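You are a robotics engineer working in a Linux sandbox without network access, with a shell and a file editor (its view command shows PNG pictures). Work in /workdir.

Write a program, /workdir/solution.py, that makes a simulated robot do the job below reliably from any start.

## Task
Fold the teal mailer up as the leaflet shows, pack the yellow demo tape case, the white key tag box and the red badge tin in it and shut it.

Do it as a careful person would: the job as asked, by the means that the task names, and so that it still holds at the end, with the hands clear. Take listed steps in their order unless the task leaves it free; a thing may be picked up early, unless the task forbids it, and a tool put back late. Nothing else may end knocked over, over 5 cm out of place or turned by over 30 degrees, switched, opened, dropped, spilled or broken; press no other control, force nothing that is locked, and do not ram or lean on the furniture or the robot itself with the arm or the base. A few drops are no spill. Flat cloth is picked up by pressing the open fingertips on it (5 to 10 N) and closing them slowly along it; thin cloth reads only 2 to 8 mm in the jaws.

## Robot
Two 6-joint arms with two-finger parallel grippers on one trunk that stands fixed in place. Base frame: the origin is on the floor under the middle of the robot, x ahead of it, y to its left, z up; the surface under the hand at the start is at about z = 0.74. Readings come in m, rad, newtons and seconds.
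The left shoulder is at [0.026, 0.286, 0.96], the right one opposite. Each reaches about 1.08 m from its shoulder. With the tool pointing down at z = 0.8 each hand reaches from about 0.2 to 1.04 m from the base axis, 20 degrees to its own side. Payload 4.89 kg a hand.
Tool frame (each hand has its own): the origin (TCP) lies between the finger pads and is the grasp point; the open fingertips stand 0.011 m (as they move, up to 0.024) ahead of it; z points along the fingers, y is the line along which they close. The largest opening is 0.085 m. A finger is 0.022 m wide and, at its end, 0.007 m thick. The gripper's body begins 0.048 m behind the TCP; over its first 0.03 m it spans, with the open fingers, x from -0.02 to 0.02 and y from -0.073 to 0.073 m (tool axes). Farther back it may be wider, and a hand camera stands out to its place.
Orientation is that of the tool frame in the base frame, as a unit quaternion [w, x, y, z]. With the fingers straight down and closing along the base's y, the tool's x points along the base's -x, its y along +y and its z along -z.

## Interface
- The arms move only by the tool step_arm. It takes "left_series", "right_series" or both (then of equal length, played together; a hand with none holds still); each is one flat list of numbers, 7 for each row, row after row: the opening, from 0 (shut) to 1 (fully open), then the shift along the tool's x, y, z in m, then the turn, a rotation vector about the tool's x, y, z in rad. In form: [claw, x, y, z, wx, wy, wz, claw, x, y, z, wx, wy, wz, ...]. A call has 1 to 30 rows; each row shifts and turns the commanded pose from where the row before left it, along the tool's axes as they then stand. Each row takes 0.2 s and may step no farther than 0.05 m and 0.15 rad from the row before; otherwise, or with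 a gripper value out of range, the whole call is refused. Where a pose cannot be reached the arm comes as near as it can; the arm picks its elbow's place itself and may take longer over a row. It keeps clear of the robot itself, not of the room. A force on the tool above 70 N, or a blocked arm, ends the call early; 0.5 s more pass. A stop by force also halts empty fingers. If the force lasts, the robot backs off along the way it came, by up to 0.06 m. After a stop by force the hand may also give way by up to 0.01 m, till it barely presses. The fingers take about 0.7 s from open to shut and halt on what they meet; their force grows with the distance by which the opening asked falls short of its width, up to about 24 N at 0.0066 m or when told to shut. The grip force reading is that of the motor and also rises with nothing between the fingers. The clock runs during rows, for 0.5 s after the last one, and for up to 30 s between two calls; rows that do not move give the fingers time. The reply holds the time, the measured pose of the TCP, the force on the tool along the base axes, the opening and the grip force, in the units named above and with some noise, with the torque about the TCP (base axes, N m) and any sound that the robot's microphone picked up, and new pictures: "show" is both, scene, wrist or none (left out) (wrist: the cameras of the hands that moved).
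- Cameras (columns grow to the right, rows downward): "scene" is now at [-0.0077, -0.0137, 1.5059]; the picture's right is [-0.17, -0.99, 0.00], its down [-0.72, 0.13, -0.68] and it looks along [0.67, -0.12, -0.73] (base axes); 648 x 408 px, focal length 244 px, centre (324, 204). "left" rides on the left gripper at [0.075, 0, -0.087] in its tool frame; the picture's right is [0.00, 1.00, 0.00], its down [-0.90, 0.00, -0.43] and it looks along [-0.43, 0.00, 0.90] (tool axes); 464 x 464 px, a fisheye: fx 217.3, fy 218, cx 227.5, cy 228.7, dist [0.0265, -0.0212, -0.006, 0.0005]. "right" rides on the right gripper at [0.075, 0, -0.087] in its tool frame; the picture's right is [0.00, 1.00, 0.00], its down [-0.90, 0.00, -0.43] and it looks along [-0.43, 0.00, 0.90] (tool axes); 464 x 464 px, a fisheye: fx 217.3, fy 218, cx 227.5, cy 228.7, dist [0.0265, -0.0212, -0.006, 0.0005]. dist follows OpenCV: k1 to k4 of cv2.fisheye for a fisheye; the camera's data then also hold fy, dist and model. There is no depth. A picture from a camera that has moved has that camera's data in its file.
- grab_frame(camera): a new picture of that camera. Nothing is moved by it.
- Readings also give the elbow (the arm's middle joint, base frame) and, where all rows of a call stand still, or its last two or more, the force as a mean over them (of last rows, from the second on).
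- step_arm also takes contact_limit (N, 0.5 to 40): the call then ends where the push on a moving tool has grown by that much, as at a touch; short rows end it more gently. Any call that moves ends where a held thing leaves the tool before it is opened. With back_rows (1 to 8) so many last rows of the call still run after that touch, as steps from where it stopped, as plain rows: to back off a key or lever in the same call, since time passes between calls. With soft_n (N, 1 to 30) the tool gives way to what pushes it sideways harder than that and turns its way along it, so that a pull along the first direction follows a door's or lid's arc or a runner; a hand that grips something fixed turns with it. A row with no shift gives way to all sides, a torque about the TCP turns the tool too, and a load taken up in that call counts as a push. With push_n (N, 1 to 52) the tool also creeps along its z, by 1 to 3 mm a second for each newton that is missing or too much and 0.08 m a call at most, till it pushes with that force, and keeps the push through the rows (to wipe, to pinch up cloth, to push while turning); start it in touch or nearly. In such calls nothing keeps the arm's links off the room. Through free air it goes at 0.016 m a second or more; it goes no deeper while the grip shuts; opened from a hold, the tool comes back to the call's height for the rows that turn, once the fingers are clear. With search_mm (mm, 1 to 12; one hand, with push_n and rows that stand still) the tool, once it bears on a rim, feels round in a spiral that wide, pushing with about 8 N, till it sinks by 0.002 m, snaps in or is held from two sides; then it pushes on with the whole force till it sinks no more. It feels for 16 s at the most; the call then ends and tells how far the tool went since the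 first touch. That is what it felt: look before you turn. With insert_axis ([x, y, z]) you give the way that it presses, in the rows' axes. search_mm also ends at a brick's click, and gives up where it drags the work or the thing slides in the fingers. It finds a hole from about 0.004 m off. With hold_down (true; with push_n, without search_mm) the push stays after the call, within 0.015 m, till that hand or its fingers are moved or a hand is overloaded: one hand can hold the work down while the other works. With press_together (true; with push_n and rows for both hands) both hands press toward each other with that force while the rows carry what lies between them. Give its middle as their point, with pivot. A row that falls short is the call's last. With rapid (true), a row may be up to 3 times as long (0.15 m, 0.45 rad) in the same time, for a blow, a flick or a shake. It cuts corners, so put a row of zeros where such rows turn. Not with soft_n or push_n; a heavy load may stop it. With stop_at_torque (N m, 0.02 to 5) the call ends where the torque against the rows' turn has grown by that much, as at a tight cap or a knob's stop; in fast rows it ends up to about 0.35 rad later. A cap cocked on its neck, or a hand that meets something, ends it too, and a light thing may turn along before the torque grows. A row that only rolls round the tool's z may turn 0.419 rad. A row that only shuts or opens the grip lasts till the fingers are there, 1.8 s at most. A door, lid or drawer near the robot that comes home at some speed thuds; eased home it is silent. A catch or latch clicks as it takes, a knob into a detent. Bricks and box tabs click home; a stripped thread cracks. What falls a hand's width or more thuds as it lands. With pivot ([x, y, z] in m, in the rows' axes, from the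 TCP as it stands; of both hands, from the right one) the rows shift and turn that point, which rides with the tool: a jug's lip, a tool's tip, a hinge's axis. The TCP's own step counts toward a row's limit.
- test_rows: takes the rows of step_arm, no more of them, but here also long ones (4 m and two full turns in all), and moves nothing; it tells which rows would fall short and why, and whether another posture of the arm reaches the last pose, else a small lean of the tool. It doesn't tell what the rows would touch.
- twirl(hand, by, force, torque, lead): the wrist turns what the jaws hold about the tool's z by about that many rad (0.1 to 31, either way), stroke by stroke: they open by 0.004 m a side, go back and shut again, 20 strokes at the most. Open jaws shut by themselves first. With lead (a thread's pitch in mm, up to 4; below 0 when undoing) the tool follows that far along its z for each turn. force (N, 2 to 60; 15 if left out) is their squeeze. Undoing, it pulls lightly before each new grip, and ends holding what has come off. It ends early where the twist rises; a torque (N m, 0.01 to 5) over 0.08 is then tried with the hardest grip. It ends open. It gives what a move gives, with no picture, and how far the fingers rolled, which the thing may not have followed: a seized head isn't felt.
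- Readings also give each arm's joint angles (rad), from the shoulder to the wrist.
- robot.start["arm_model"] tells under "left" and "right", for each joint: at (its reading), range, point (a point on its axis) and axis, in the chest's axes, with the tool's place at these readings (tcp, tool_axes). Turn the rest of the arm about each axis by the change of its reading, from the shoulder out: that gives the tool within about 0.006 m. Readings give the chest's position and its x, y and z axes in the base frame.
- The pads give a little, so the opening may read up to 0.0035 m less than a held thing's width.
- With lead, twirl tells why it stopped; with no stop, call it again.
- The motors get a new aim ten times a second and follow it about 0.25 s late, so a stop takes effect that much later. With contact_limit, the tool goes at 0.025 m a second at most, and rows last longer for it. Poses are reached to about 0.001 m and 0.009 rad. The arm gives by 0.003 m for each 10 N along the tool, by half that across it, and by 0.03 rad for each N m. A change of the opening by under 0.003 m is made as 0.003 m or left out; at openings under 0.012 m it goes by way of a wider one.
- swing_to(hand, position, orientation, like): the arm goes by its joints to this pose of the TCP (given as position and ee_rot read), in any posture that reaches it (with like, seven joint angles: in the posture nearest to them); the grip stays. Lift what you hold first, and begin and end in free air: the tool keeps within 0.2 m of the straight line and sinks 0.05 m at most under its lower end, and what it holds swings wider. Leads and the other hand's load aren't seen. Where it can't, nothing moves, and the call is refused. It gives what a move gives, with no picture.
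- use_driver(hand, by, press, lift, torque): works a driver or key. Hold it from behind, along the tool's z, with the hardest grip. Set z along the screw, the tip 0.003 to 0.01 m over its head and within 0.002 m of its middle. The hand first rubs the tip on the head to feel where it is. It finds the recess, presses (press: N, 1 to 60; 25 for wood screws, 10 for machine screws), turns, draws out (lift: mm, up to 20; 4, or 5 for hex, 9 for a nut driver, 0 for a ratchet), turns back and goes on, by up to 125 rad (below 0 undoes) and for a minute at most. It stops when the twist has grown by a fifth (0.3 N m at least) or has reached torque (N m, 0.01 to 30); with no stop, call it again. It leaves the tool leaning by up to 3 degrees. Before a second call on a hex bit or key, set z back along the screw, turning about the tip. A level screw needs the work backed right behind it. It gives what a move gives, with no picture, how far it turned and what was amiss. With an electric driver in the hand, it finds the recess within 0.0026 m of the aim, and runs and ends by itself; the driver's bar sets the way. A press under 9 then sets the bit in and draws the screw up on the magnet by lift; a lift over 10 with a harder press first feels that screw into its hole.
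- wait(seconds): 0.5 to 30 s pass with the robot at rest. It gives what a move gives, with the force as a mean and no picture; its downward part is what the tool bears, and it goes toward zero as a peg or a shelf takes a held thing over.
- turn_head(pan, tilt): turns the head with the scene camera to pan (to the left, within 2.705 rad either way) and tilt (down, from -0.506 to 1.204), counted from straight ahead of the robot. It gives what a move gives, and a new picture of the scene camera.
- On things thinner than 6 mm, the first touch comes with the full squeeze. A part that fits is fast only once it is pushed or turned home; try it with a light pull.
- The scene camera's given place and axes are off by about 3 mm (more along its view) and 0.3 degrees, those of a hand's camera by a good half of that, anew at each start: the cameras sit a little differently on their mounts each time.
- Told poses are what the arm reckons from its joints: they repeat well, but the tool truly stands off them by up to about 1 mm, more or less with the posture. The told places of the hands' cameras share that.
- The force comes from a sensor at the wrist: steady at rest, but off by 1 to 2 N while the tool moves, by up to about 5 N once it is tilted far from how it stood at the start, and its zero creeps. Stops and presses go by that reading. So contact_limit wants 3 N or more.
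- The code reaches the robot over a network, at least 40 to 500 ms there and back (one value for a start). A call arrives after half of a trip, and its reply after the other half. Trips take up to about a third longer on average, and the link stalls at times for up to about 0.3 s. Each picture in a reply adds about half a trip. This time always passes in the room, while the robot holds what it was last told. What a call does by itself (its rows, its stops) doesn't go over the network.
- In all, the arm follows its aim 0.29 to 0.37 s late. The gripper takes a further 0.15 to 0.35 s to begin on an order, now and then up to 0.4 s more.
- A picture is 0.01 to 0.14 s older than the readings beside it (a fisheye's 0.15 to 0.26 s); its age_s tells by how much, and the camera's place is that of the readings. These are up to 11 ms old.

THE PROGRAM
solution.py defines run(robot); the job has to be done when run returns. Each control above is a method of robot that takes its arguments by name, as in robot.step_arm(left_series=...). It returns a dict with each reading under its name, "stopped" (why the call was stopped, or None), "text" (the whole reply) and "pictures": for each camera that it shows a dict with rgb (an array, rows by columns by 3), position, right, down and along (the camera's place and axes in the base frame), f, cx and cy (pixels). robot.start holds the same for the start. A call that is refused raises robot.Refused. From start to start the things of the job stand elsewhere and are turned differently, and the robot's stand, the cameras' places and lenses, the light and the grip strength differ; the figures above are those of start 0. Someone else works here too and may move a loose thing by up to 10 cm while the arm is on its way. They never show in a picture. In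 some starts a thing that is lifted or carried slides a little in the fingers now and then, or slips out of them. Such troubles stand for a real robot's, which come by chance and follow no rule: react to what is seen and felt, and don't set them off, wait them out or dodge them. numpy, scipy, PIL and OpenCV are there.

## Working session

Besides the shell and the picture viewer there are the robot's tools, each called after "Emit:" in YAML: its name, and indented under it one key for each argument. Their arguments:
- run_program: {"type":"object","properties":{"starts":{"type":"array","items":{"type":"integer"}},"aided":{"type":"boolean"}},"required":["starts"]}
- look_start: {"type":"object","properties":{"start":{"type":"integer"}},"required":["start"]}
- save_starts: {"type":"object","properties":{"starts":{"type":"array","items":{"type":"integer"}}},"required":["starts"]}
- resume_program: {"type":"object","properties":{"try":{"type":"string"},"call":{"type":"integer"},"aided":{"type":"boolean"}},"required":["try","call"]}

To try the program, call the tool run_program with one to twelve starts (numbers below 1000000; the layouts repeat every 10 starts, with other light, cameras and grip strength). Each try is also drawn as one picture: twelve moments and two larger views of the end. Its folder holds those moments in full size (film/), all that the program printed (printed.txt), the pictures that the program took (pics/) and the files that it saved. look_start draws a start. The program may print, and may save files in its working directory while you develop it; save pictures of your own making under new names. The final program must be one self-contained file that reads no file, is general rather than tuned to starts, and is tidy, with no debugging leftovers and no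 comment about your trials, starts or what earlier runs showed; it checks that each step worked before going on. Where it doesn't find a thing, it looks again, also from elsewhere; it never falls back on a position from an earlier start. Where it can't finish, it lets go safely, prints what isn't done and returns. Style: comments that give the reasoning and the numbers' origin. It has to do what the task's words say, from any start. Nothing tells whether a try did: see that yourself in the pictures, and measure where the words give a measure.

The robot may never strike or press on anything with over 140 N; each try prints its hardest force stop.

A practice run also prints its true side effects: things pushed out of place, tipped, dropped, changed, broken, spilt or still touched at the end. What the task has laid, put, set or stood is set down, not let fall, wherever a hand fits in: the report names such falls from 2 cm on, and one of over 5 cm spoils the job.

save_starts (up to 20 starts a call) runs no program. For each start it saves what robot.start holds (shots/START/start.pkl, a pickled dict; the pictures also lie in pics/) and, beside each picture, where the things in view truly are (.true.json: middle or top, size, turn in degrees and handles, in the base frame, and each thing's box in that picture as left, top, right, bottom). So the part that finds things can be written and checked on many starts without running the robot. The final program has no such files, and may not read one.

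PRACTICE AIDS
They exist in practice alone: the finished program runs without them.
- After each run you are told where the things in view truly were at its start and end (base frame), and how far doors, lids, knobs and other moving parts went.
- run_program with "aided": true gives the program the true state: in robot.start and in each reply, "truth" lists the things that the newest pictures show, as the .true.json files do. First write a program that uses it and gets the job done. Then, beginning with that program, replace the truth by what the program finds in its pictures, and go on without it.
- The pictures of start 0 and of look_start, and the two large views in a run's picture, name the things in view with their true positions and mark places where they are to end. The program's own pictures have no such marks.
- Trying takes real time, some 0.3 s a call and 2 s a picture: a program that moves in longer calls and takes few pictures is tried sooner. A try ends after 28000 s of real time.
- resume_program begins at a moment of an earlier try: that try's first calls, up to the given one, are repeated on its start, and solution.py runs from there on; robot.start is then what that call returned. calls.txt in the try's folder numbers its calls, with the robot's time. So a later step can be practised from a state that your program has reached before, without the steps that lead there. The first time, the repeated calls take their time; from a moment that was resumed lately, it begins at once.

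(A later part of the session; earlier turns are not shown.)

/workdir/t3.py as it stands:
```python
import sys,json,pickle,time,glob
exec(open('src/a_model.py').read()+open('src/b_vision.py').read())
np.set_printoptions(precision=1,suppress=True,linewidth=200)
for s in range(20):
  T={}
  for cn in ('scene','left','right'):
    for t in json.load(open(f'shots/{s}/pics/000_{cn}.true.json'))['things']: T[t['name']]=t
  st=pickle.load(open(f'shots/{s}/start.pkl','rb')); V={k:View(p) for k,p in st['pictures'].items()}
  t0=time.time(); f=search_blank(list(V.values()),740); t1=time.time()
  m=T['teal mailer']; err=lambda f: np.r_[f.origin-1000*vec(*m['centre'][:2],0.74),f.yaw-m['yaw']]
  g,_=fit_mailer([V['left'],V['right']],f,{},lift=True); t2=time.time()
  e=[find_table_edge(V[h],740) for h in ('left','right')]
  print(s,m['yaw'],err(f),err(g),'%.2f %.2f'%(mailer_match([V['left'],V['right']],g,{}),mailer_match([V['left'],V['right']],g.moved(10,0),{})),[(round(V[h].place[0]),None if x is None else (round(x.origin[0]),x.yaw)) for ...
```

```bash
cd /workdir && sed -n 400,760p src/d_job.py
```

```text
            if self.arms.clicks > clicks:
                break
        else:
            raise Trouble(f'the {hand.name} side wall does not click home')
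        # The locked wall clamps the ears, and they square up the end walls.
        self.folds.update({f'{hand.name} {part}': 90 for part in ('outer wall', 'wall top', 'inner wall')})
        self.folds.update({'front wall': 90, 'back wall': 89, 'lid': 0})
        self.inspect()

    def roll_side_wall(self, hand):
        """Ends with the jaws astride the wall, deep in the mailer and nearly shut."""
        s = hand.side
        crease = Crease((HALF_U * s, 0, CARD / 2), (s, 0, 0), UP)

        def axes(lean):
            return leaning_aside(lean, s)

        def lifting(angle):
            return crease.push(angle, 133, axes(52 - 0.08 * angle), (0, np.clip(angle - 65, -45, 0), 0))

        def finger(u, w, lean, gap):
            """The pose with the inner finger's pad at (u, w)."""
            return Pose(vec(s * (u + gap / 2 * cos(lean)), 0, w - gap / 2 * sin(lean)), axes(lean), gap)

        hand.go(*(Pose(vec(s * u, v, w), axes(52)) for u, v, w in ((275, -55, 60), (262, -55, -24), (230, -52, -24))),
                step=25)
        hand.go(*map(lifting, range(0, 91, 10)), step=10)
        hand.go(finger(82, 132, 45, 0), finger(68, 125, 42, 0), finger(52, 112, 38, 0), step=8)
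        # The jaws open about the inner finger, so that the outer one comes to stand behind the outer wall.
        hand.go(*(finger(52, 112, 38, gap) for gap in (15, 30, 45, 60, 68)), step=8, rest=2)
        hand.go(finger(39, 94, 30, 68), finger(34, 74, 20, 68), step=6)
        hand.go(finger(33, 59, 12, 66), finger(37, 45, 5, 60), finger(41, 38, 0, 56), step=5)
        # The inner finger follows the inner wall's lower edge down and outward, the outer one keeps its place.
        hand.go(*(finger(97 - gap, w, 0, gap) for gap, w in ((52, 33), (48, 28), (44, 24), (40, 20), (36, 17), (33, 15))),
                rest=2)
        hand.go(*(finger(96 - gap, w, 0, gap) for gap, w in ((28, 16), (24, 18), (20, 20), (16, 20), (12, 19))
                  for _ in range(3)))

    # ---- packing

    def contents(self):
        return [Lying(self.frame.moved(*offset), size) for offset, size in self.packed.values()]

    def walls(self):
        """The open mailer as solids: its four walls, the lid with its wings, and the flap."""
        parts = [(0, -HALF_V, (187, 3, 74)), (-WALL_U, 0, (12, 118, 74)), (WALL_U, 0, (12, 118, 74)),
                 (0, HALF_V + 3, (187, 9, 74)), (0, HALF_V + 3, (160, 9, 252))]
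        return [Lying(self.frame.moved(u, v), size) for u, v, size in parts] + [
            Lying(self.frame.moved(0, HALF_V + 3, 76), (288, 9, 105))]

    def holds(self, lying):
        """Whether a thing lies within the mailer's walls."""
        return Lying(self.frame, (170, 118, 0)).covers(lying.frame.origin)

    def level_under(self, point):
        supports = [Lying(self.frame, (170, 118, CARD)), self.board, *self.contents()]
        return max([self.frame.origin[2]] + [lying.top() for lying in supports if lying.covers(point)])

    def find(self, thing):
        """Looks for a thing where it was last seen, then round the board and the mailer."""
        hand, board = self.left, self.board.frame
        places = [self.last_seen[thing].frame.origin] if thing in self.last_seen else []
        places += [board.origin, self.frame.origin, *(board.to_base((u, v, 0)) for u, v in (
            (100, -130), (100, 130), (-150, 0)))]
        hand.go(replace(hand.pose, tip=vec(*hand.pose.tip[:2], max(HIGH - 60, hand.pose.tip[2]))))
        for x, y, _ in places:
            area, views = Frame(x, y, self.level_under(vec(x, y, 0)), -90), []
            # One slanting view cannot tell a standing case from one that lies flat; a second from above can.
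            for u, v in ((110, -110), (0, 0)):
                hand.go(Pose(vec(u, min(v, 830 - x), HIGH), tool(UP), OPEN, area))
                views += self.arms.look(hand)
            certainty, lying = thing.search(views, area, (170, 170))
            if certainty > SURE:
                # Seen from the camera, the thing slides along the line of sight as its level is put right.
                sight = lying.frame.origin - views[-1].place
                place = lying.frame.origin + sight * (self.level_under(lying.frame.origin) - area.origin[2]) / sight[2]
                self.last_seen[thing] = Lying(Frame(*place, lying.frame.yaw), lying.size)
                return views
        raise Trouble('it is not to be seen')

    def grasps(self, lying):
        """The ways to take a thing, each as the thing turned so that the jaws close along its u, and the pose.

        The jaws' links, 145 mm across when wide open, fit into the mailer only lengthwise. So the key box is taken
        by its length, which leaves the front of the mailer to the case."""
        (length, width, height), turned = lying.size, self.frame.offset(lying.frame)[3]
        if length == width:
            size, yaws = lying.size, np.arange(-120, 90, 30)
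        elif length < OPEN - 8:
            size, yaws = lying.size, turned + vec(0, 180)
        else:
            size, yaws = (width, length, height), turned + vec(90, -90)
        # Leaning gives reach, and keeps the hand's body off the upright lid.
        for lean, yaw in itertools.product((16, 28) if size[0] < 30 else (8,), sorted(wrap(yaws, -180), key=abs)):
            if -150 < yaw < 85:     # from beyond these the wrist's travel would not last to the mailer
                frame = Frame(*lying.frame.origin, self.frame.yaw + yaw)
                yield Lying(frame, size), Pose(vec(0, 0, max(4, height - 20)), leaning(lean),
                                               min(OPEN, size[0] + 24), frame)

    @staticmethod
    def clearance(pose, solids):
        points = pose.frame.to_base(pose.hull())
        return min((solid.distance(points) for solid in solids), default=np.inf)

    def choose_grasp(self, thing):
        others = [lying for other, lying in self.last_seen.items() if other is not thing and other not in self.packed]
        solids, best = self.walls() + self.contents() + others, (-np.inf,)
        for held, grasp in self.grasps(self.last_seen[thing]):
            room = min(10, *(self.clearance(grasp.backed(by), solids) for by in (0, 50, 100)))
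            if room > best[0] and self.left.reaches(grasp.backed(100), grasp):
                best = room, held, grasp
        if best[0] < 0:
            raise Trouble('the hand cannot get at it')
        return best[1:]

    def choose_spot(self, held, grasp):
        """Where to set a thing down, as an offset from the mailer's frame.

        The case stands along the front, short of where the flap comes down; the flat things are stacked behind it.
        A case that has fallen flat goes in lengthwise, against the back wall."""
        width, length, height = held.size
        yaw, depth = (-90, width) if width < 30 else (0, length)
        wish = -28 if width < 30 else 19
        places = range(round(depth / 2) - 46, 54 - round(depth / 2)) or [5]
        for v in sorted(places, key=lambda v: abs(v - wish)):
            spot = Lying(self.frame.moved(0, v, CARD, yaw), held.size)
            under = max((other for other in self.contents() if spot.overlaps(other)), key=Lying.top, default=None)
            floor = under.top() - self.frame.origin[2] if under else CARD
            hand = replace(grasp, gap=width + 9, frame=self.frame.moved(0, v, floor, yaw))
            if (floor + height < LID_HINGE and (not under or under.covers(spot.frame.origin, -4))
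                    and self.clearance(hand, self.contents()) > 2):
                return vec(0, v, floor, yaw)
        raise Trouble('there is no room for it in the mailer')

    def pack(self, thing):
        hand = self.left
        for _ in range(6):
            views = self.find(thing)
            if self.holds(lying := self.last_seen[thing]):
                self.packed[thing] = self.frame.offset(lying.frame), lying.size
                return
            try:
                if (taken := self.pick_up(thing, views)) and self.put_in(thing, *taken):
                    return
            except Slipped:
                x, y, _ = self.frame.to_base(hand.pose.tip)
                self.last_seen[thing] = Lying(Frame(x, y, 0, 0), lying.size)
                hand.gripping = False
                hand.go(hand.pose.opened(0).backed(80))
        raise Trouble('it keeps getting away')

    def pick_up(self, thing, views):
        """Returns the thing as held and the grasp, or None if it was not there to be taken."""
        hand = self.left
        self.watch_mailer()
        _, grasp = self.choose_grasp(thing)
        near = grasp.backed(95 - grasp.tip[2] / 2)
        hand.go(near.shifted(0, 0, HIGH - 40 - near.tip[2]), near)
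        certainty, lying = thing.refine(views + self.arms.look(hand), self.last_seen[thing])
        if certainty < SURE:
            return None
        self.last_seen[thing] = lying
        held, grasp = self.choose_grasp(thing)
        hand.go(grasp.backed(held.size[2] - grasp.tip[2] + 15), step=20)
        if hand.feel(grasp, 5, step=5):
            # Just short of the goal it is the support that was met; higher up, the thing itself.
            short = held.frame.from_base(self.frame.to_base(hand.pose.tip))[2] - grasp.tip[2]
            hand.go(hand.pose.backed(3))
            if short > 8:
                hand.go(hand.pose.backed(80))
                return None
        if hand.grip(held.size[0]):
            return held, grasp
        hand.release(grasp.gap)
        hand.go(hand.pose.backed(80))
        return None

    def watch_mailer(self):
        """The idle right hand keeps track of the mailer, which nothing holds during packing."""
        self.inspect(hands=[self.right])

    def put_in(self, thing, held, grasp):
        hand, offset = self.left, self.choose_spot(held, grasp)
        u, v, floor, yaw = offset

        def carrying(u, v, bottom):
            return replace(grasp, frame=self.frame.moved(u, v, bottom, yaw))

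        # The way leads round the lid's left wing, with the thing 25 mm above the walls.
        hand.go(hand.pose.shifted(0, 0, 40), step=20)
        lifted = hand.pose.shifted(0, 0, 60 - self.frame.offset(held.frame)[2])
        aside = min(-240, lifted.tip[0])
        hand.go(lifted, replace(lifted, tip=vec(aside, *lifted.tip[1:])), carrying(aside, -15, 100), step=30)
        self.watch_mailer()
        hand.go(carrying(u, min(v, 0) - 5 * (v > 0), 100), step=30)
        self.watch_mailer()
        hand.go(carrying(u, v - 4 * (v > 10), 88), step=12, rest=1)
        if not hand.feel(carrying(u, v, floor + 12), 5, step=5):
            hand.feel(carrying(u, v, floor - 8), 3)
        bottom = hand.pose.tip[2] - grasp.tip[2]
        if bottom + held.size[2] > LID_HINGE + 4:
            raise Trouble('it does not go down into the mailer')
        hand.release(held.size[0] + 9)
        hand.go(hand.pose.backed(100 - 0.6 * grasp.tip[2]), step=15)
        self.packed[thing] = offset, held.size
        return True

    # ---- the lid

    def fold_lid_panels(self):
        self.left.go(self.lookout(self.left).shifted(0, 0, 30))
        self.inspect()
        for hand in self.hands:
            holder = self.arms.other(hand)
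            if hand.gripping:
                self.leave_wall(hand)
            self.take_side_wall(holder)
            self.fold(f'{hand.name} wing', 88, 72, lambda: self.overbend_wing(hand))
        self.fold('flap', 40, 24, self.bend_flap)
        self.leave_wall(self.left)

    def overbend_wing(self, hand):
        s = hand.side
        crease, axes = Crease((82 * s, HALF_V, 118), (s, 0, 0), FRONT), leaning_aside(60, s)

        def at(angle, off=0):
            return crease.push(angle, 45, axes, off=off)

        behind = at(-5, 8)
        hand.go(Pose(vec(230 * s, 0, 150), axes), Pose(vec(210 * s, behind.tip[1], 140), axes), behind)
        hand.go(*map(at, (0, 15, 30)), step=6)
        hand.go(*map(at, (*range(45, 151, 15), 158)), step=8, rest=2)
        self.arms.wait(SET_TIME)
        hand.go(*map(at, range(143, 70, -15)), Pose(vec(150 * s, 10, 130), axes), step=10)

    @staticmethod
    def flap_crease(lid):
        return vec(0, HALF_V, LID_HINGE) + LID_DEPTH * slanted(lid)

    def bend_flap(self):
        """The flap is bent only so far that it rests at 40 degrees: its spring is what keeps the lid shut."""
        hand = self.right

        def at(angle, out=42, gap=38):
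            return Pose(self.flap_crease(0) + out * slanted(angle) + (40, 0, 0), tool(slanted(angle), vec(1, 0, 0)), gap)

        start = max(0, self.folds.get('flap', 0))
        hand.go(replace(at(0), tip=vec(200, -20, 290)), at(start, 105))
        hand.go(at(start), step=15)
        if hand.grip(CARD):
            hand.go(*map(at, np.linspace(start, 80, 17)), rest=1)
            self.arms.wait(5)
            hand.go(*map(at, range(75, 39, -5)))
            start = 40
        hand.release(30)
        hand.go(at(start, 100, 30), step=15)
        hand.go(replace(hand.pose, tip=vec(200, -30, 270)))

    def square_up(self):
        """The flap has only 9 mm to spare on either side, so two fingers push the mailer to a place known exactly."""
        wall, push = Crease((0, -HALF_V, CARD / 2), FRONT, UP), 6

        def at(hand, off):
            return wall.push(90, 18, tool((0.45 * hand.side, -0.2, 1)), (70 * hand.side, 0, 0), off)

        self.arms.go({hand: [at(hand, 14).shifted(120 * hand.side, 0, 130), at(hand, 14).backed(70), at(hand, 14)]
                      for hand in self.hands})
        self.arms.go({hand: [at(hand, -push)] for hand in self.hands}, step=3, rest=3)
        self.arms.frame = self.frame.moved(0, push)
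        self.arms.go({hand: [at(hand, 14), at(hand, 14).backed(70), at(hand, 14).shifted(120 * hand.side, 0, 130)]
                      for hand in self.hands})

    def shut_lid(self):
        """Open jaws astride the corner of lid and flap hold the flap tucked in and swing the lid down.

        Their pushes on the two panels balance, so the mailer needs no holding."""
        hand, camera = self.right, vec(1, 0, 0)

        def astride(lid, flap, lean=0, slack=0):
            """The near finger on the flap, but 8 mm over the front wall, and the far finger `slack` off the lid."""
            jaws, on_lid, on_flap, corner = outward(lean), outward(lid), outward(lid + flap), self.flap_crease(lid)
            near = (corner + min(45, corner[2] - 82) * slanted(lid + flap)
                    + on_flap * (CARD / 2 + 7.5 * max(0, jaws @ on_flap)))
            gap = min(70, ((corner - near) @ on_lid + CARD / 2) / (jaws @ on_lid) + slack)
            return Pose(near + jaws * gap / 2, tool(slanted(lean), camera), gap)

        def by_far_finger(place, gap=78):
            return Pose(place - outward(12) * gap / 2, tool(slanted(12), camera), gap)

        start = astride(0, 40, slack=14).shifted(0, 0, 25)
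        for _ in range(3):
            self.square_up()
            squared = self.frame
            hand.go(replace(start, tip=vec(200, -20, 290)), start.shifted(0, -20, 50))
            self.inspect(hands=[self.left])
            if self.frame is squared:
                break
            self.inspect()
        # The lid gives by some degrees as the flap is bent under it, far enough to pass inside the front wall.
        hand.go(start)
        hand.go(*(astride(np.interp(flap, (40, 50, 70), (2, 5, 8)), flap, slack=14) for flap in range(40, 111, 10)),
                astride(9, 113, slack=6), astride(10, 113), step=6, rest=3)
        # The flap's tip enters the mailer at 55 degrees. The hand then rocks back, till the tip is 25 mm deep.
        hand.go(*(astride(lid, np.interp(lid, (64, 74), (113, 106)), np.interp(lid, (25, 60, 74), (0, 25, 12)))
                  for lid in range(14, 75, 3)), step=4, rest=1)
        # The near finger leaves the flap to the front wall, and the far one takes the lid down.
        far = hand.pose.tip + outward(12) * hand.gap / 2
        hand.go(*(by_far_finger(far, gap) for gap in np.linspace(hand.gap, 78, 6)), rest=2)
        hand.feel(by_far_finger(vec(0, far[1], 77)), 20, step=4)
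        hand.go(hand.pose.shifted(0, 0, 130), step=15)
        self.folds['flap'] = 90
        self.fold('lid', 89, 84, self.press_lid)

    def press_lid(self):
        hand, on_lid = self.right, Pose(vec(0, -40, 92), tool(UP))
        hand.go(on_lid.shifted(0, 0, 100))
        if not hand.feel(on_lid, 10, step=5):
            hand.feel(on_lid.shifted(0, 0, -24), 10)
        height = hand.pose.tip[2]
        self.arms.wait(SET_TIME)
        hand.go(hand.pose.shifted(0, 0, 16), step=4)
        hand.go(on_lid.shifted(0, 0, 100))
        # The shut lid is felt at 75.5 mm; a wing or the flap caught on something would hold it higher.
        if height > 80:
            raise Trouble('something holds the lid up')

    def let_go(self):
        """Sets down what is carried, lets go of what is held and takes the hands clear."""
        for hand in self.hands:
            try:
                if hand.held > 12:
                    hand.feel(hand.pose.shifted(0, 0, -hand.pose.tip[2]), step=5)
                if hand.gripping:
                    hand.release(hand.gap + 15)
                hand.go(hand.pose.backed(70), step=15)
                hand.go(hand.pose.shifted(0, 0, max(0, HIGH - 60 - hand.pose.tip[2])))
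            except Trouble as trouble:
                print(f'The {hand.name} hand stays where it is: {trouble}.')


def run(robot):
    job = Job(robot)
    steps = job.steps()
    for number, (name, step) in enumerate(steps):
        try:
            step()
        except Trouble as trouble:
            print(f'Could not {name}: {trouble}.')
            print('Not done:', '; '.join(name for name, _ in steps[number:]))
            job.let_go()
            return
    print('The mailer is folded, packed and shut.')
```

```bash
cd /workdir && cat src/b_vision.py
```

```text
# ------------------------------------------------------------------------------------------------------ seeing

class View:
    """A picture with its camera."""

    def __init__(self, picture):
        self.lens = picture
        self.place = 1000 * vec(*picture['position'])
        self.axes = np.array([picture['right'], picture['down'], picture['along']], float)
        self.rgb = cv2.GaussianBlur(np.asarray(picture['rgb'], np.float32), (0, 0), 0.7)
        r, g, b = cv2.split(self.rgb)
        # In any light the card's green exceeds its red by 25 levels or more, and in deep shade by a third of the
        # green; on wood, mat and robot it does so by 5 at most. The map runs from +1 (card) to -1 (something else).
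        excess = g - r - 0.5 * np.maximum(np.abs(b - g) - 6, 0)
        self.teal = np.clip((excess / np.clip(g / 70, 0.35, 1) - 14) / 10, -1, 1)
        # The black hands and the fisheye's rim hide what is behind them, and so count neither way.
        hidden = (self.rgb.max(2) < np.where(np.abs(r - b) < 18, 85, 55)) & (self.teal < -0.5)
        self.known = 1 - cv2.dilate(hidden.astype(np.float32), np.ones((3, 3)))
        self.teal *= self.known

    def project(self, points):
        x, y, z = np.moveaxis((points - self.place) @ self.axes.T, -1, 0)
        radius = np.maximum(np.hypot(x, y), 1e-6)
        off_axis = np.arctan2(radius, z)
        if self.lens.get('model') == 'fisheye':
            within = np.minimum(off_axis, 1.2)     # the polynomial holds only inside the picture
            bent = off_axis * (1 + sum(k * within ** (2 * i + 2) for i, k in enumerate(self.lens['dist'])))
        else:
            bent = np.tan(np.minimum(off_axis, 1.45))
        return np.stack([self.lens['cx'] + self.lens['f'] * bent * x / radius,
                         self.lens['cy'] + self.lens.get('fy', self.lens['f']) * bent * y / radius], -1)

    def plan(self, image, frame, reach, grain):
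        """The image as seen from straight above on the frame's level: rows along v, columns along u."""
        u, v = np.meshgrid(*(np.arange(-round(r / grain), round(r / grain) + 1) * grain for r in reach))
        pixels = self.project(frame.to_base(np.stack([u, v, 0 * u], -1))).astype(np.float32)
        return cv2.remap(image, pixels, None, cv2.INTER_LINEAR)

    def mailer_cover(self, frame, faces):
        """The pixels that the mailer would cover."""
        cover = np.zeros(self.teal.shape, np.uint8)
        eye = frame.from_base(self.place)
        for outline, normal in faces:
            near_face = outline + normal * np.sign(normal @ (eye - outline[0])) * CARD / 2
            cv2.fillPoly(cover, [np.int32(16 * self.project(frame.to_base(near_face)))], 1, shift=4)
        return cover

    def solid_cover(self, points):
        """The pixels that a convex body would cover."""
        hull = cv2.convexHull(np.int32(16 * self.project(points)))
        return cv2.fillConvexPoly(np.zeros(self.teal.shape, np.uint8), hull, 1, shift=4)

    def disregard(self, lying):
        """Lets the pixels of this thing, with 8 mm round it, count neither for the card nor against it."""
        hidden = self.solid_cover(Lying(lying.frame, vec(*lying.size) + (16, 16, 8)).corners()) & (self.teal < 0)
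        self.known, self.teal = self.known * (1 - hidden), self.teal * (1 - hidden)


def total(image, cover):
    return cv2.mean(image, cover)[0] * cv2.countNonZero(cover)


def climb(score, start, steps, halvings=5):
    """The nearest maximum of score, by trying a step along each axis and halving the steps."""
    best, height, steps = vec(*start), score(vec(*start)), vec(*steps)
    for _ in range(halvings):
        for _ in range(20):
            before = height
            for step in np.vstack([np.diag(steps), -np.diag(steps)]):
                if step.any() and (there := score(best + step)) > height:
                    best, height = best + step, there
            if height == before:
                break
        steps /= 2
    return best, height


def best_of(found):
    return max(found, key=lambda scored: scored[0])


def peak(scores, frame, grain):
    """The highest score of a plan and the frame at its place."""
    _, height, _, (column, row) = cv2.minMaxLoc(scores)
    rows, columns = scores.shape
    return height, frame.moved((column - columns // 2) * grain, (row - rows // 2) * grain)


def search_shape(seen, middle, grain, outlines, yaws):
    """The frame in which these outlines cover most of what a plan shows."""
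    half, found = int(np.linalg.norm(np.vstack(outlines)[:, :2], axis=1).max() / grain) + 1, []
    for yaw in yaws:
        shape = np.zeros((2 * half + 1, 2 * half + 1), np.float32)
        for outline in outlines:
            cv2.fillPoly(shape, [np.int32(np.round((outline @ turn(yaw).T)[:, :2] / grain + half))], 1)
        height, frame = peak(cv2.filter2D(seen, -1, shape, borderType=cv2.BORDER_CONSTANT), middle, grain)
        found.append((height / shape.sum(), frame.moved(0, 0, yaw=yaw)))
    return best_of(found)[1]


def search_blank(views, level):
    """Roughly where the flat blank lies, anywhere in reach and at any turn."""
    grain, middle = 6, Frame(750, 0, level, 0)
    seen = sum(view.plan(view.teal, middle, (480, 750), grain) for view in views)
    return search_shape(seen, middle, grain, list(OUTLINES.values()), range(-180, 180, 4))


def mailer_score(views, frame, folds):
    faces = mailer_faces(folds)
    return sum(total(view.teal, view.mailer_cover(frame, faces)) for view in views)


def mailer_match(views, frame, folds):
    """How much of the card in view, on and close round the mailer's outline, agrees with it: 0 to 1."""
    faces, both, either = mailer_faces(folds), 0, 200    # a few pixels prove nothing
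    for view in views:
        cover = view.mailer_cover(frame, faces)
        teal = (view.teal > 0) & (cv2.dilate(cover, np.ones((25, 25))) > 0)
        cover = (cover > 0) & (view.known > 0)
        both, either = both + np.sum(teal & cover), either + np.sum(teal | cover)
    return both / either


def fit_mailer(views, frame, folds, loose=(), free=(1, 1, 1)):
    """Moves the mailer, as far as u, v and turn are free, and bends its loose creases till it covers the card best.

    A panel that lies in front of other card leaves no mark on the outline. So each degree by which a crease
    departs from its expected angle has to be paid for with a pixel of evidence."""
    def apply(x):
        return frame.moved(x[0], x[1], 0, x[2]), {**folds, **{name: folds[name] + by for name, by in zip(loose, x[3:])}}

    def score(x):
        return mailer_score(views, *apply(x)) - np.abs(x[3:]).sum()

    steps = [*vec(8, 8, 3) * free] + [8] * len(loose)
    best, _ = climb(score, np.zeros(len(steps)), steps)
    # A crease that has not folded at all is too far from its expected angle to be found by climbing.
    for axis, name in enumerate(loose, 3):
        jump = max((np.r_[best[:axis], angle - folds[name], best[axis + 1:]] for angle in range(0, 100, 10)), key=score)
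        if score(jump) > score(best):
            best, _ = climb(score, jump, steps)
    return apply(best)


def find_table_edge(view, level):
    """A frame on the table's near edge with v pointing onto the table, or None.

    The camera has to be over the table, so that the top is seen straight against the darker floor."""
    grain, found = 1.5, []
    light = np.log(view.rgb[..., 1] + 10)
    usable = cv2.erode(np.float32(view.teal < 0), np.ones((7, 7)))
    for yaw in np.arange(-98, -81.9, 0.5):
        middle = Frame(view.place[0] - 150, view.place[1], level, yaw)
        plan, valid = (view.plan(image, middle, (330, 160), grain) for image in (light, usable))
        # Each column has one vote at most: the top is lighter than the floor by 30 % or more.
        beyond, before = np.roll(plan, -2, 0), np.roll(plan, 2, 0)
        is_top = beyond > np.percentile(plan, 90) - 0.3
        step = np.clip((beyond - before) / 0.3, 0, 1) * is_top * (valid > 0.99)
        votes = cv2.GaussianBlur(step[3:-3].sum(1, keepdims=True), (1, 0), 0, sigmaY=1.5) * grain
        found.append(peak(votes, middle, grain))
    length, frame = best_of(found)
    return frame if length > 150 else None


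def patch(image, width, height, du=0, dv=0):
    """The mean of a plan over a rectangle that stands off from each pixel by (du, dv); all in pixels."""
    mean = cv2.blur(image, (int(width) | 1, int(height) | 1))
    return np.roll(mean, (-round(dv), -round(du)), (0, 1))


def rims(plan, size, grain, band):
    """The plan's means just inside and just outside a rectangle centred on each pixel.

    The sides come in the order -u, -v, +u, +v."""
    a, b, band = size[0] / grain, size[1] / grain, band / grain
    inside, outside = [], []
    for sign in (-1, 1):
        for means, off in ((inside, -band), (outside, band)):
            means.append(patch(plan, band, 0.8 * b, du=sign * (a / 2 + off)))
            means.append(patch(plan, 0.8 * a, band, dv=sign * (b / 2 + off)))
    return np.array(inside), np.array(outside)


def find_board(view, near):
    """The order board under the frame `near`: a grey mat that is bluer than the table round it. Or None.

    Things may hide its far end, so only its near two thirds are matched."""
    grain, part, found = 2, (BOARD[0], 170), []
    r, _, b = cv2.split(view.rgb)
    grey = np.where(view.teal < 0, np.clip((b - r) / (b + r + 20), -0.14, 0.05), -0.14)
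    for yaw in range(-8, 9, 2):
        middle = near.moved(0, -40, BOARD[2], yaw)
        inside, outside = rims(view.plan(grey, middle, (170, 220), grain), part, grain, 7)
        steps = np.clip(inside - outside, 0, 0.1)[:3]
        found.append(peak(np.cbrt(steps.prod(0))[50:-50, 45:-45], middle, grain))
    height, frame = best_of(found)
    return Lying(frame.moved(0, (BOARD[1] - part[1]) / 2, -BOARD[2]), BOARD) if height > 0.015 else None


class Coloured:
    """A thing that is found by its colour.

    bodies maps each extent that it can lie with to the points that span its coloured part; fill is the share
    of that part that labels and glare leave coloured."""

    def __init__(self, name, colour, bodies, fill):
        self.name, self.colour, self.bodies, self.fill = name, colour, bodies, fill

    def mask(self, view):
        """Without specks and lines, such as the fringes of other things, or leads."""
        return cv2.morphologyEx(np.float32(self.colour(*cv2.split(view.rgb))), cv2.MORPH_OPEN, np.ones((3, 3)))

    def cover(self, view, lying):
        return view.solid_cover(lying.frame.to_base(self.bodies[lying.size]))

    def fit(self, views, lying):
        gains = [np.where(self.mask(view), 1, -0.3 * view.known).astype(np.float32) for view in views]

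        def moved(x):
            return Lying(lying.frame.moved(x[0], x[1], 0, x[2]), lying.size)

        def score(x):
            return sum(total(gain, self.cover(view, moved(x))) for view, gain in zip(views, gains))

        x, height = max((climb(score, (0, 0, yaw), (6, 6, 6)) for yaw in (0, -12, 12)), key=lambda f: f[1])
        return height, moved(x)

    def certainty(self, views, lying):
        """1 where the outline is filled with the colour, and none of it lies just outside."""
        within = around = room = 0
        for view in views:
            mask, cover = self.mask(view), self.cover(view, lying)
            rim = max(5, int(np.sqrt(cover.sum()) / 2))
            within += np.sum(mask * cv2.dilate(cover, np.ones((3, 3))))
            around += np.sum(mask * cv2.dilate(cover, np.ones((rim, rim))))
            room += np.sum(cover * view.known)
        return within / (max(around, self.fill * room) + 20)     # a few pixels prove nothing

    def search(self, views, area, reach):
        """Where the thing is, its outline has the colour at each of its heights and in each view."""
        grain, masks, found = 3, [self.mask(view) for view in views], []
        for size, body in self.bodies.items():
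            seen = sum(view.plan(mask, area.moved(0, 0, height), reach, grain)
                       for view, mask in zip(views, masks) for height in np.linspace(body[0, 2], size[2], 5))
            seen -= cv2.GaussianBlur(seen, (0, 0), 50 / grain)      # wide patches, such as the floor, don't count
            rough = search_shape(seen, area, grain, [body[body[:, 2] == size[2]]], range(-90, 90, 6))
            found.append(self.fit(views, Lying(rough, size)))
        _, lying = best_of(found)
        return self.certainty(views, lying), lying

    def refine(self, views, lying):
        """The last view decides; the others settle what cannot be seen in it."""
        _, lying = self.fit(views, lying)
        return self.certainty(views[-1:], lying), lying


def yellow(r, g, b):
    """Glare pales the case almost to the table's tone, so it is told by its hue against that of the wood."""
    wood = (g > np.percentile(g, 60)) & (r > b + 12) & (r < 250)
    hue = np.median((g - b)[wood]) / max(5, np.median((r - g)[wood])) if wood.any() else 1
    overexposed = 1.5 * np.maximum(r - 248, 0)      # red is cut off first, which turns wood yellow
    return (g - b > (hue + 0.2) * (r - g) + 5 + overexposed) & (r > g - 2)


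def red(r, g, b):
    """Even in glare the tin's lid scores 38 by this measure; table and board score 10 at most."""
    return r - g - 1.5 * np.abs(g - b) > 25


def prism(outline, bottom, top):
    return np.array([(x, y, z) for z in (bottom, top) for x, y in outline])


def block(length, width, height):
    return prism(densely(vec((-1, -1), (1, -1), (1, 1), (-1, 1)) * (length, width) / 2, 30), 0, height)


class White:
    """The key box. White is hard to tell from a bright table, so it is found by the look of its top."""
    name = 'white key tag box'

    @staticmethod
    def scores(plan, size, grain):
        """How much a rectangle round each pixel looks like that top: 1 for a clear case.

        It has a step on every side, within them an even, colourless and bright margin, and dark lettering."""
        inside, outside = rims(plan, size, grain, 2.5)
        white = inside.mean(0)
        steps = np.sqrt(np.clip(np.linalg.norm(inside - outside, axis=-1) / 45, 0, 1)).mean(0)
        uneven = np.linalg.norm(inside - white, axis=-1).mean(0) / 45
        tinted = np.clip(white.max(-1) - white.min(-1) - 18, 0, None) / 30
        dull = np.clip(outside[..., 2].mean(0) + 12 - white[..., 2], 0, None) / 30
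        lettering = np.clip((white - patch(plan, 36 / grain, 6 / grain))[..., 1] / 15, 0, 1)
        return steps - uneven - tinted - dull + 0.2 * lettering

    def scan(self, view, lying, reach, grain, yaws):
        found, size, cut = [], lying.size, int(45 / grain)
        for yaw in yaws:
            top = lying.frame.moved(0, 0, size[2], yaw)
            scores = self.scores(view.plan(view.rgb, top, (reach + 45, reach + 45), grain), size, grain)
            score, frame = peak(scores[cut:-cut, cut:-cut], top, grain)
            found.append((score, Lying(frame.moved(0, 0, -size[2]), size)))
        return best_of(found)

    def search(self, views, area, reach):
        on_side = KEY_BOX[0], KEY_BOX[2], KEY_BOX[1]
        found = []
        for view, (size, doubt) in itertools.product(views, ((KEY_BOX, 0), (on_side, 0.15))):
            rough = self.scan(view, Lying(area, size), max(reach), 2.5, range(-90, 90, 7))[1]
            score, lying = self.refine([view], rough)
            found.append((score - doubt, lying))
        return best_of(found)

    def refine(self, views, lying):
        return self.scan(views[-1], lying, 10, 0.5, range(-7, 8))


# The case stands on its edge, or lies flat after a fall. Only the tin's lid, its upper half, is red.
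THINGS = (Coloured('yellow demo tape case', yellow,
                   {size: block(*size) for size in (CASE, (CASE[0], CASE[2], CASE[1]))}, fill=0.45),
          White(),
          Coloured('red badge tin', red,
                   {TIN: prism([TIN[0] / 2 * vec(cos(a), sin(a)) for a in range(0, 360, 15)], TIN[2] / 2, TIN[2])},
                   fill=0.75))
```

```bash
cd /workdir && cat src/z_dev.py; cat /tmp/t3.py; cat tools/tr.py tools/ed.py; ls tools runs | head -100
```

```text
# ======================= DEV ONLY =======================
import time, builtins, traceback
np.set_printoptions(precision=1, suppress=True, linewidth=200)
def log(*a):
    with open('log.txt', 'a') as f: builtins.print(*a, file=f)
SHORT={'teal mailer ':'','right ':'R','left ':'L','front ':'F','back ':'B','outer wall':'out','inner wall':'in','wall top':'top','lid wing':'wing','tuck flap':'flap'}
def short(n):
    for k, v in SHORT.items(): n = n.replace(k, v)
    return n
class Spy:
    def __init__(s, r):
        s.r, s.start, s.Refused, s.T, s.n, s.job = r, r.start, r.Refused, {}, 0, None
        s.take(r.start)
        if 'arm_model' not in s.start: s.start = {**s.start, 'arm_model': {h: {'point': [[0, 0, 0]]} for h in SIDES}}
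    def take(s, r):
        for t in r.get('truth') or []:
            o = s.T.get(t['name'])
            if o and 'centre' in t and 'now' not in t and np.linalg.norm(vec(*o['centre']) - t['centre']) > 0.012 and 'mailer ' not in t['name']:
                log('     ~ truth', t['name'], 1000 * vec(*o['centre']), '->', 1000 * vec(*t['centre']), t['yaw'], 'tilt', t.get('tilt'))
            s.T[t['name']] = t
    def __getattr__(s, k):
        def f(**kw):
            r = getattr(s.r, k)(**kw); s.n += 1; s.take(r)
            extra = ' ; '.join(l for l in r['text'].split('\n') if not l.startswith(('left_', 'right_', 'clock', 'chest', 'head pan', 'left joints allow', 'right joints allow')))
            extra = extra.replace('the force on the tool changed by as much as was asked', 'TOUCH')
            extra = re.sub(r'; the commanded pose.*', '', extra)
            if k == 'grab_frame':
                import json
                with open('truth.txt', 'a') as f: f.write(json.dumps({'n': s.n, 'pos': [float(x) for x in r['pictures'][kw['camera']]['position']], 'T': s.T}) + '\n')
            if k == 'test_rows' and s.show_tests: log('#%d test_rows' % s.n, {a: b for a, b in r.items() if a != 'text'}, r['text'][:400]); s.show_tests -= 1
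            if k == 'step_arm' and s.job:
                o = []
                for h in s.job.hands:
                    if h.name + '_series' in kw:
                        q = r[h.name + '_ee_rot']; R = Rotation.from_quat([*q[1:], q[0]]).as_matrix(); g = 1000 * r[h.name + '_finger_gap']
                        tip = s.job.frame.from_base(1000 * vec(*r[h.name + '_position']) + R[:, 2] * tip_ahead(min(g, 85)))
                        o.append('%s %s F %s%s' % (h.name[0], tip, vec(*r[h.name + '_contact_force']) @ s.job.frame.axes, ' gap %.1f' % g if g > .5 else ''))
                log('#%d t%.0f' % (s.n, r['clock']), ' | '.join(o), extra[:130])
                if s.verbose and (f := truth_frame(s)):
                    m = s.T['teal mailer']
                    log('        ', ', '.join('%s %.0f' % (short(n), t['now']) for n, t in sorted(s.T.items()) if 'now' in t and any(w in n for w in s.verbose)),
                        'box', s.job.frame.from_base(1000 * vec(*m['centre'])), 'yaw', m['yaw'], 'tilt', m.get('tilt'))
            elif 'heard' in extra: log('#%d' % s.n, k, extra[:100])
            return r
        return f
    show_tests = 0; verbose = ()
def truth_frame(spy, name='teal mailer'):
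    t = spy.T.get(name)
    return t and Frame(*(1000 * vec(*t['centre'][:2])), 740, t['yaw'])
def spy_on(job, spy):
    spy.job = job
    def err(f):
        t = truth_frame(spy)
        return t.offset(f) if t else vec(*f.origin, f.yaw)
    def wrapm(name, after):
        old = getattr(job, name)
        def new(*a, **k):
            t = time.process_time(); r = old(*a, **k); after(r, a, time.process_time() - t); return r
        setattr(job, name, new)
    seen = {}
    g = globals(); old_match = g['mailer_match']
    def match(views, frame, folds):
        seen['m'] = old_match(views, frame, folds); seen['f'] = frame; seen['folds'] = folds; return seen['m']
    g['mailer_match'] = match
    def mail(tag):
        def after(r, a, dt):
            tr = {short(n): t['now'] for n, t in spy.T.items() if 'now' in t}
            names = {'back wall', 'lid', *(a[1] if tag == 'mailer' else ())}
            log('  V #%d' % spy.n, tag, r, 'match %.2f' % seen['m'], 'seen err', err(seen['f']), 'used', err(job.frame),
                ', '.join('%s %.0f/%s' % (short(n), seen['folds'][n], tr.get(short(n))) for n in names if n in seen['folds']), '%.1fs' % dt)
        return after
    wrapm('blank_in', mail('blank')); wrapm('blank_stayed', mail('stayed')); wrapm('mailer_in', mail('mailer'))
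    def sv(r, a, dt):
        b = spy.T.get('order board')
        log('  V survey edge', job.edge.origin, job.edge.yaw, 'board', job.board.frame.origin, job.board.frame.yaw, 'true', b and 1000 * vec(*b['centre']), 'work', job.work_spot.origin)
    wrapm('survey', sv)
    for th in THINGS:
        for m in ('search', 'refine'):
            def mk(th=th, m=m, old=getattr(th, m)):
                def new(views, *a):
                    depth[0] += 1; t0 = time.process_time(); q, l = old(views, *a); depth[0] -= 1
                    t = spy.T.get(th.name)
                    if not depth[0]:
                        e = np.r_[l.frame.origin + (0, 0, l.size[2] / 2) - 1000 * vec(*t['centre']), wrap(l.frame.yaw - t['yaw'], -90, 180) * ('tin' not in th.name)] if t else l.frame.origin
                        log('  V #%d' % spy.n, m, th.name, '%.2f' % q, 'err', e, l.size, 'tilt', t and t.get('tilt'), '%.1fs' % (time.process_time() - t0))
                    return q, l
                return new
            setattr(th, m, mk())
    def state(r, a, dt):
        f = truth_frame(spy)
        if f: log('  S', ', '.join('%s %.0f' % (short(n), t['now']) for n, t in sorted(spy.T.items()) if 'now' in t and abs(t['now']) > 2),
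            [(n.split()[-1], f.from_base(1000 * vec(*t['centre'])).round().tolist(), round(t['yaw'] - f.yaw), t.get('tilt')) for n, t in spy.T.items() if any(n == x.name for x in THINGS) and 'right outer wall' in job.folds])
    for n in ('fold_end_walls', 'fold_ears', 'lock_side_wall', 'pack', 'fold_lid_panels', 'shut_lid'): wrapm(n, state)
depth = [0]
real_run, RealJob = run, Job
def run(robot):
    spy = Spy(robot)
    class DevJob(RealJob):
        def __init__(s, r):
            RealJob.__init__(s, r); spy_on(s, spy)
        def steps(s):
            out = dev_steps(s, spy) or RealJob.steps(s)
            def mk(n, f):
                def g():
                    log('==', n); dump(s, spy, n)
                    try: f()
                    except Exception as e: log('EXC', repr(e), [(t.name, t.lineno) for t in traceback.extract_tb(e.__traceback__)]); raise
                return g
            return [(n, mk(n, f)) for n, f in out]
    globals()['Job'] = DevJob
    real_run(spy)
def plain(x):
    if isinstance(x, Frame): return 'Frame(%r,%r,%r,%r)' % (*map(float, x.origin), float(x.yaw))
    if isinstance(x, Lying): return 'Lying(%s,%s)' % (plain(x.frame), plain(x.size))
    if isinstance(x, np.ndarray): return 'np.array(%r)' % x.tolist()
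    if isinstance(x, dict): return '{%s}' % ','.join('%s:%s' % (plain(k), plain(v)) for k, v in x.items())
    if isinstance(x, (tuple, list)): return '(%s)' % ''.join(plain(v) + ',' for v in x)
    if isinstance(x, np.generic): return repr(x.item())
    if any(x is t for t in THINGS): return 'THINGS[%d]' % THINGS.index(x)
    return repr(x)
def dump(job, spy, name):
    st = {'job': {k: v for k, v in vars(job).items() if k not in ('arms', 'hands', 'left', 'right') and not callable(v)}, 'frame': job.frame,
          'hands': [{k: v for k, v in vars(h).items() if k != 'arms'} for h in job.hands]}
    with open('state.txt', 'a') as f: f.write('%d|%s|%s\n' % (spy.n, name, plain(st)))
def restore(job, spy, n, name, st):
    vars(job).update(st['job']); job.arms.frame = st['frame']; spy.n = n
    for h, d in zip(job.hands, st['hands']): vars(h).update(d)
    steps = RealJob.steps(job)
    return steps[[x[0] for x in steps].index(name):]
def dev_steps(job, spy): return None
_steps = dev_steps
def dev_steps(job, spy):
    out = _steps(job, spy); spy.verbose = ('back wall', 'back ear', 'outer wall')
    f = job.fold
    def once(*a):
        f(*a); raise Trouble('stop')
    job.fold = once; job.let_go = lambda: None
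    return out
import re,sys,glob
L=open(glob.glob('/workdir/runs/%s*/log.txt'%sys.argv[1])[0]).read().split('\n')
o=''
for l in L:
    if l.startswith('#'): o+='\n'+re.sub(r' +',' ',l).replace('stopped in row','@').replace('the held thing left the tool','LEFT').replace(' hand)',')')[:100]
    elif l.startswith('        '): o+=' ||'+re.sub(r' +',' ',l).replace('tilt','t').replace('yaw','y')
    elif l.startswith(('  V','EXC','  S')): o+='\n'+l[:200]
print(o)
A,B,C,D,Z=('/workdir/src/%s.py'%n for n in ('a_model','b_vision','c_motion','d_job','z_dev'))
def sub(path, old, new):
    s=open(path).read(); assert s.count(old)==1, (s.count(old), old); open(path,'w').write(s.replace(old,new))
def between(path, a, b, new):
    s=open(path).read(); assert s.count(a)==1,(s.count(a),a); i=s.index(a); j=s.index(b,i) if b else len(s); open(path,'w').write(s[:i]+new+s[j:])
runs:
002_start0
003_start0
004_start0
005_start0
006_start8
007_start8
008_start8
009_start8
010_start8
011_start2
012_start3
013_start4
014_start4
015_start4
016_start2
017_start2
018_start0
019_start7
020_start7
021_start3
022_start3
023_start3
024_start3
025_start3
026_start3
027_start3
028_start3
029_start3
030_start3
031_start3
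032_start3
033_start0
033_start4
033_start8
034_start8
035_start8
036_start8
037_start8
038_start8
039_start1
039_start2
039_start9
040_start1
041_start1
041_start2
041_start9
042_start2
043_start2
044_start20
044_start21
044_start23
044_start24
044_start25
044_start26
044_start27
044_start28
044_start29
044_start32
045_start2
046_start2
047_start2
048_start30
048_start31
048_start33
048_start34
048_start35
049_start36
049_start37
049_start38
049_start39
049_start42
050_start36
051_start36
052_start36

tools:
dv.py
ed.py
sheet.py
tables.py
tr.py
vw.py
```

View /workdir/start0/pics/000_scene.png

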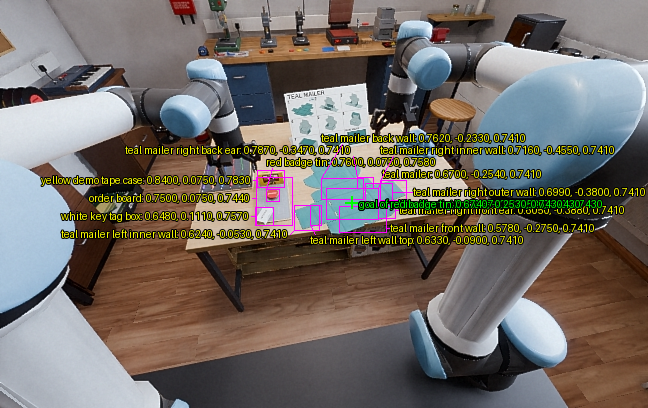

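```bash
cd /workdir && python3 tools/tr.py 052 | cut -c1-230; ls runs/052_start36 runs/049_start37; nproc
```

```text
#20 t38 l [ -20.6 -114.9 13.7] F [ 0.4 -0.3 -1.2] | r [109.3 279.3 18.4] F [-2.2 2.4 2. ]  || Bwall -0, LBear 0, Lout -0, RBear 0, Rout -0 box [0.9 1.6 2.3] y -90.0 t 0
#21 t41 l [ -20.5 -114.9 -17.2] F [ 1.1 0.2 -0.1]  || Bwall -0, LBear 0, Lout 0, RBear 0, Rout -0 box [ 0.9 -0.4 11.3] y -90.0 t 15
#22 t43 r [ 44.4 279.5 18.5] F [-1.8 2.9 1.7]  || Bwall -1, LBear 0, Lout -0, RBear 0, Rout 0 box [-2.1 -4.4 10.3] y -88.0 t 15
#23 t45 l [ -20.2 -115.1 13.6] F [ 0.8 -0.2 -1.7]  || Bwall -1, LBear 0, Lout 0, RBear 0, Rout -0 box [-2.1 -4.4 6.3] y -88.0 t 8
#24 t47 l [10.1 -4.6 45.6] F [ 0.7 -1. -1.3]  || Bwall -1, LBear 0, Lout 0, RBear 0, Rout -0 box [-3.1 -5.4 6.3] y -88.0 t 8
#25 t48 l [ 9.7 -4.8 19.9] F [ 0.8 -0.9 -1.2]  || Bwall -1, LBear 0, Lout 0, RBear 0, Rout -0 box [-3.1 -5.4 6.3] y -88.0 t 8
#26 t50 l [ 9.8 -4.6 10.5] F [ 0.7 -0. -0.1] @ 8 (left): TOUCH || Bwall 4, LBear 0, Lout 0, RBear 0, Rout -0 box [-3.1 -5.4 3.3] y -88.0 t 3
#27 t52 l [ 9.6 -4.5 8.3] F [-5. -3.3 32.8]  || Bwall 7, LBear 0, Lout 0, RBear 0, Rout 0 box [-3.1 -5.4 1.3] y -88.0 t 0
#28 t60 r [ 36.2 5.3 213.8] F [-1. 2.1 0.8]  || Bwall 100, LBear 0, Lout 0, RBear 0, Rout 0 box [-3.1 -4.4 1.3] y -88.0 t 0
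#29 t63 r [ 35.4 -41.4 192.7] F [-0.5 1.6 0.4]  || Bwall 114, LBear 0, Lout 0, RBear 0, Rout 0 box [-3.1 -4.4 1.3] y -88.0 t 0
#30 t66 r [ 49.5 205.8 157.6] F [-2. 2. 1.9]  || Bwall 54, LBear 0, Lout 0, RBear 0, Rout 0 box [-3.1 -4.4 1.3] y -88.0 t 0
#31 t68 l [ 9.9 -4. 14.6] F [ 0.9 -0.1 -2. ]  || Bwall 53, LBear 0, Lout 0, RBear 0, Rout 0 box [-3.1 -4.4 1.3] y -88.0 t 0
#32 t69 l [-30.1 -30.7 59.4] F [ 1.4 -0.1 -1.6]  || Bwall 53, LBear 0, Lout 0, RBear 0, Rout 0 box [-3.1 -4.4 1.3] y -88.0 t 0
#33 t72 l [-192.2 -3. 44.4] F [ 0.4 0.3 -1.3]  || Bwall 53, LBear 0, Lout 0, RBear 0, Rout 0 box [-3.1 -4.4 1.3] y -88.0 t 0
#34 t73 l [-189.8 -1.9 18.8] F [ 0.5 0.5 -0.8]  || Bwall 53, LBear 0, Lout 0, RBear 0, Rout 0 box [-3.1 -4.4 1.3] y -88.0 t 0
#35 t76 l [-190.3 -1.8 6.4] F [ 0.7 -0. -0.2] @ 9 (left): TOUCH || Bwall 53, LBear 0, Lout -0, RBear 0, Rout 0 box [-3.1 -4.4 1.3] y -88.0 t 0
#36 t78 l [-190.1 -1.8 5.4] F [-0.6 -7.6 37.7]  || Bwall 53, LBear 0, Lout -0, RBear 0, Rout 0 box [-3.1 -4.4 2.3] y -88.0 t 0
#37 t84 r [-19.4 35.9 66.1] F [0.4 1.6 1.4]  || Bwall 112, LBear 0, Lout -0, RBear 0, Rout 0 box [-3.1 -4.4 2.3] y -88.0 t 0
#38 t88 r [-24.3 18.7 35.4] F [-2.2 5.2 24.2]  || Bwall 143, LBear -11, Lout 0, RBear -11, Rout 0 box [-3.1 -4.4 1.3] y -88.0 t 0
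#39 t90 r [-24.2 16.1 31.8] F [ 0.1 6.3 24.9]  || Bwall 148, LBear -25, Lout 0, RBear -25, Rout 0 box [-3.1 -4.4 1.3] y -88.0 t 0
#40 t92 r [-24.1 14.5 29.1] F [-0.9 12.6 27.8]  || Bwall 152, LBear -37, Lout 0, RBear -37, Rout 0 box [-3.1 -4.4 1.3] y -88.0 t 0
#41 t93 r [-23.9 11.6 23.9] F [ 0.1 9.3 24.9]  || Bwall 159, LBear -62, Lout 0, RBear -62, Rout 0 box [-3.1 -4.4 1.3] y -88.0 t 0
#42 t95 r [-23.9 10.4 20.7] F [ 0.9 4.1 33. ]  || Bwall 163, LBear -78, Lout 0, RBear -78, Rout 0 box [-3.1 -4.4 1.3] y -88.0 t 0
#44 t104 r [-23.9 10.4 20.5] F [ 0.3 4.2 31.4]  || Bwall 163, LBear -79, Lout 0, RBear -79, Rout 0 box [-3.1 -4.4 1.3] y -88.0 t 0
#45 t110 r [ 60.6 140.4 70.2] F [-0.6 0.4 0.7]  || Bwall 102, LBear -45, Lout -0, RBear -45, Rout 0 box [-3.1 -4.4 2.3] y -88.0 t 0
#46 t113 r [220.4 130.5 140.1] F [-0.8 0.4 0.6]  || Bwall 102, LBear -45, Lout -0, RBear -45, Rout 0 box [-3.1 -4.4 2.3] y -88.0 t 0
#47 t116 r [260.5 60.5 139.5] F [-0.1 1. 0.7]  || Bwall 102, LBear -45, Lout -0, RBear -45, Rout 0 box [-3.1 -4.4 2.3] y -88.0 t 0
#48 t117 l [-190.2 -1.9 12.4] F [ 0.7 0.4 -1. ]  || Bwall 102, LBear -45, Lout 0, RBear -45, Rout 0 box [-3.1 -4.4 1.3] y -88.0 t 0
#49 t121 l [-214.8 60.1 160.2] F [ 0.3 -0.1 -1.5] | r [215.1 60.3 159.7] F [-0.5 1. 0.4]  || Bwall 102, LBear -45, Lout 0, RBear -45, Rout 0 box [-3.1 -4.4 1.3] y -88.0 t 0
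  V #52 mailer True match 0.92 seen err [ 0.6 -0.1 -0.3 -0.2] used [ 0.6 -0.1 -0.3 -0.2] Bwall 103/101.6 0.2s
EXC Trouble('stop') [('g', 1601), ('new', 1553), ('fold_end_walls', 949), ('once', 1632)]
runs/049_start37:
calls.txt
film
film.png
log.txt
pics
printed.txt
solution.py
state.txt
truth.txt

runs/052_start36:
calls.txt
film
film.png
log.txt
pics
printed.txt
solution.py
state.txt
truth.txt
2
```

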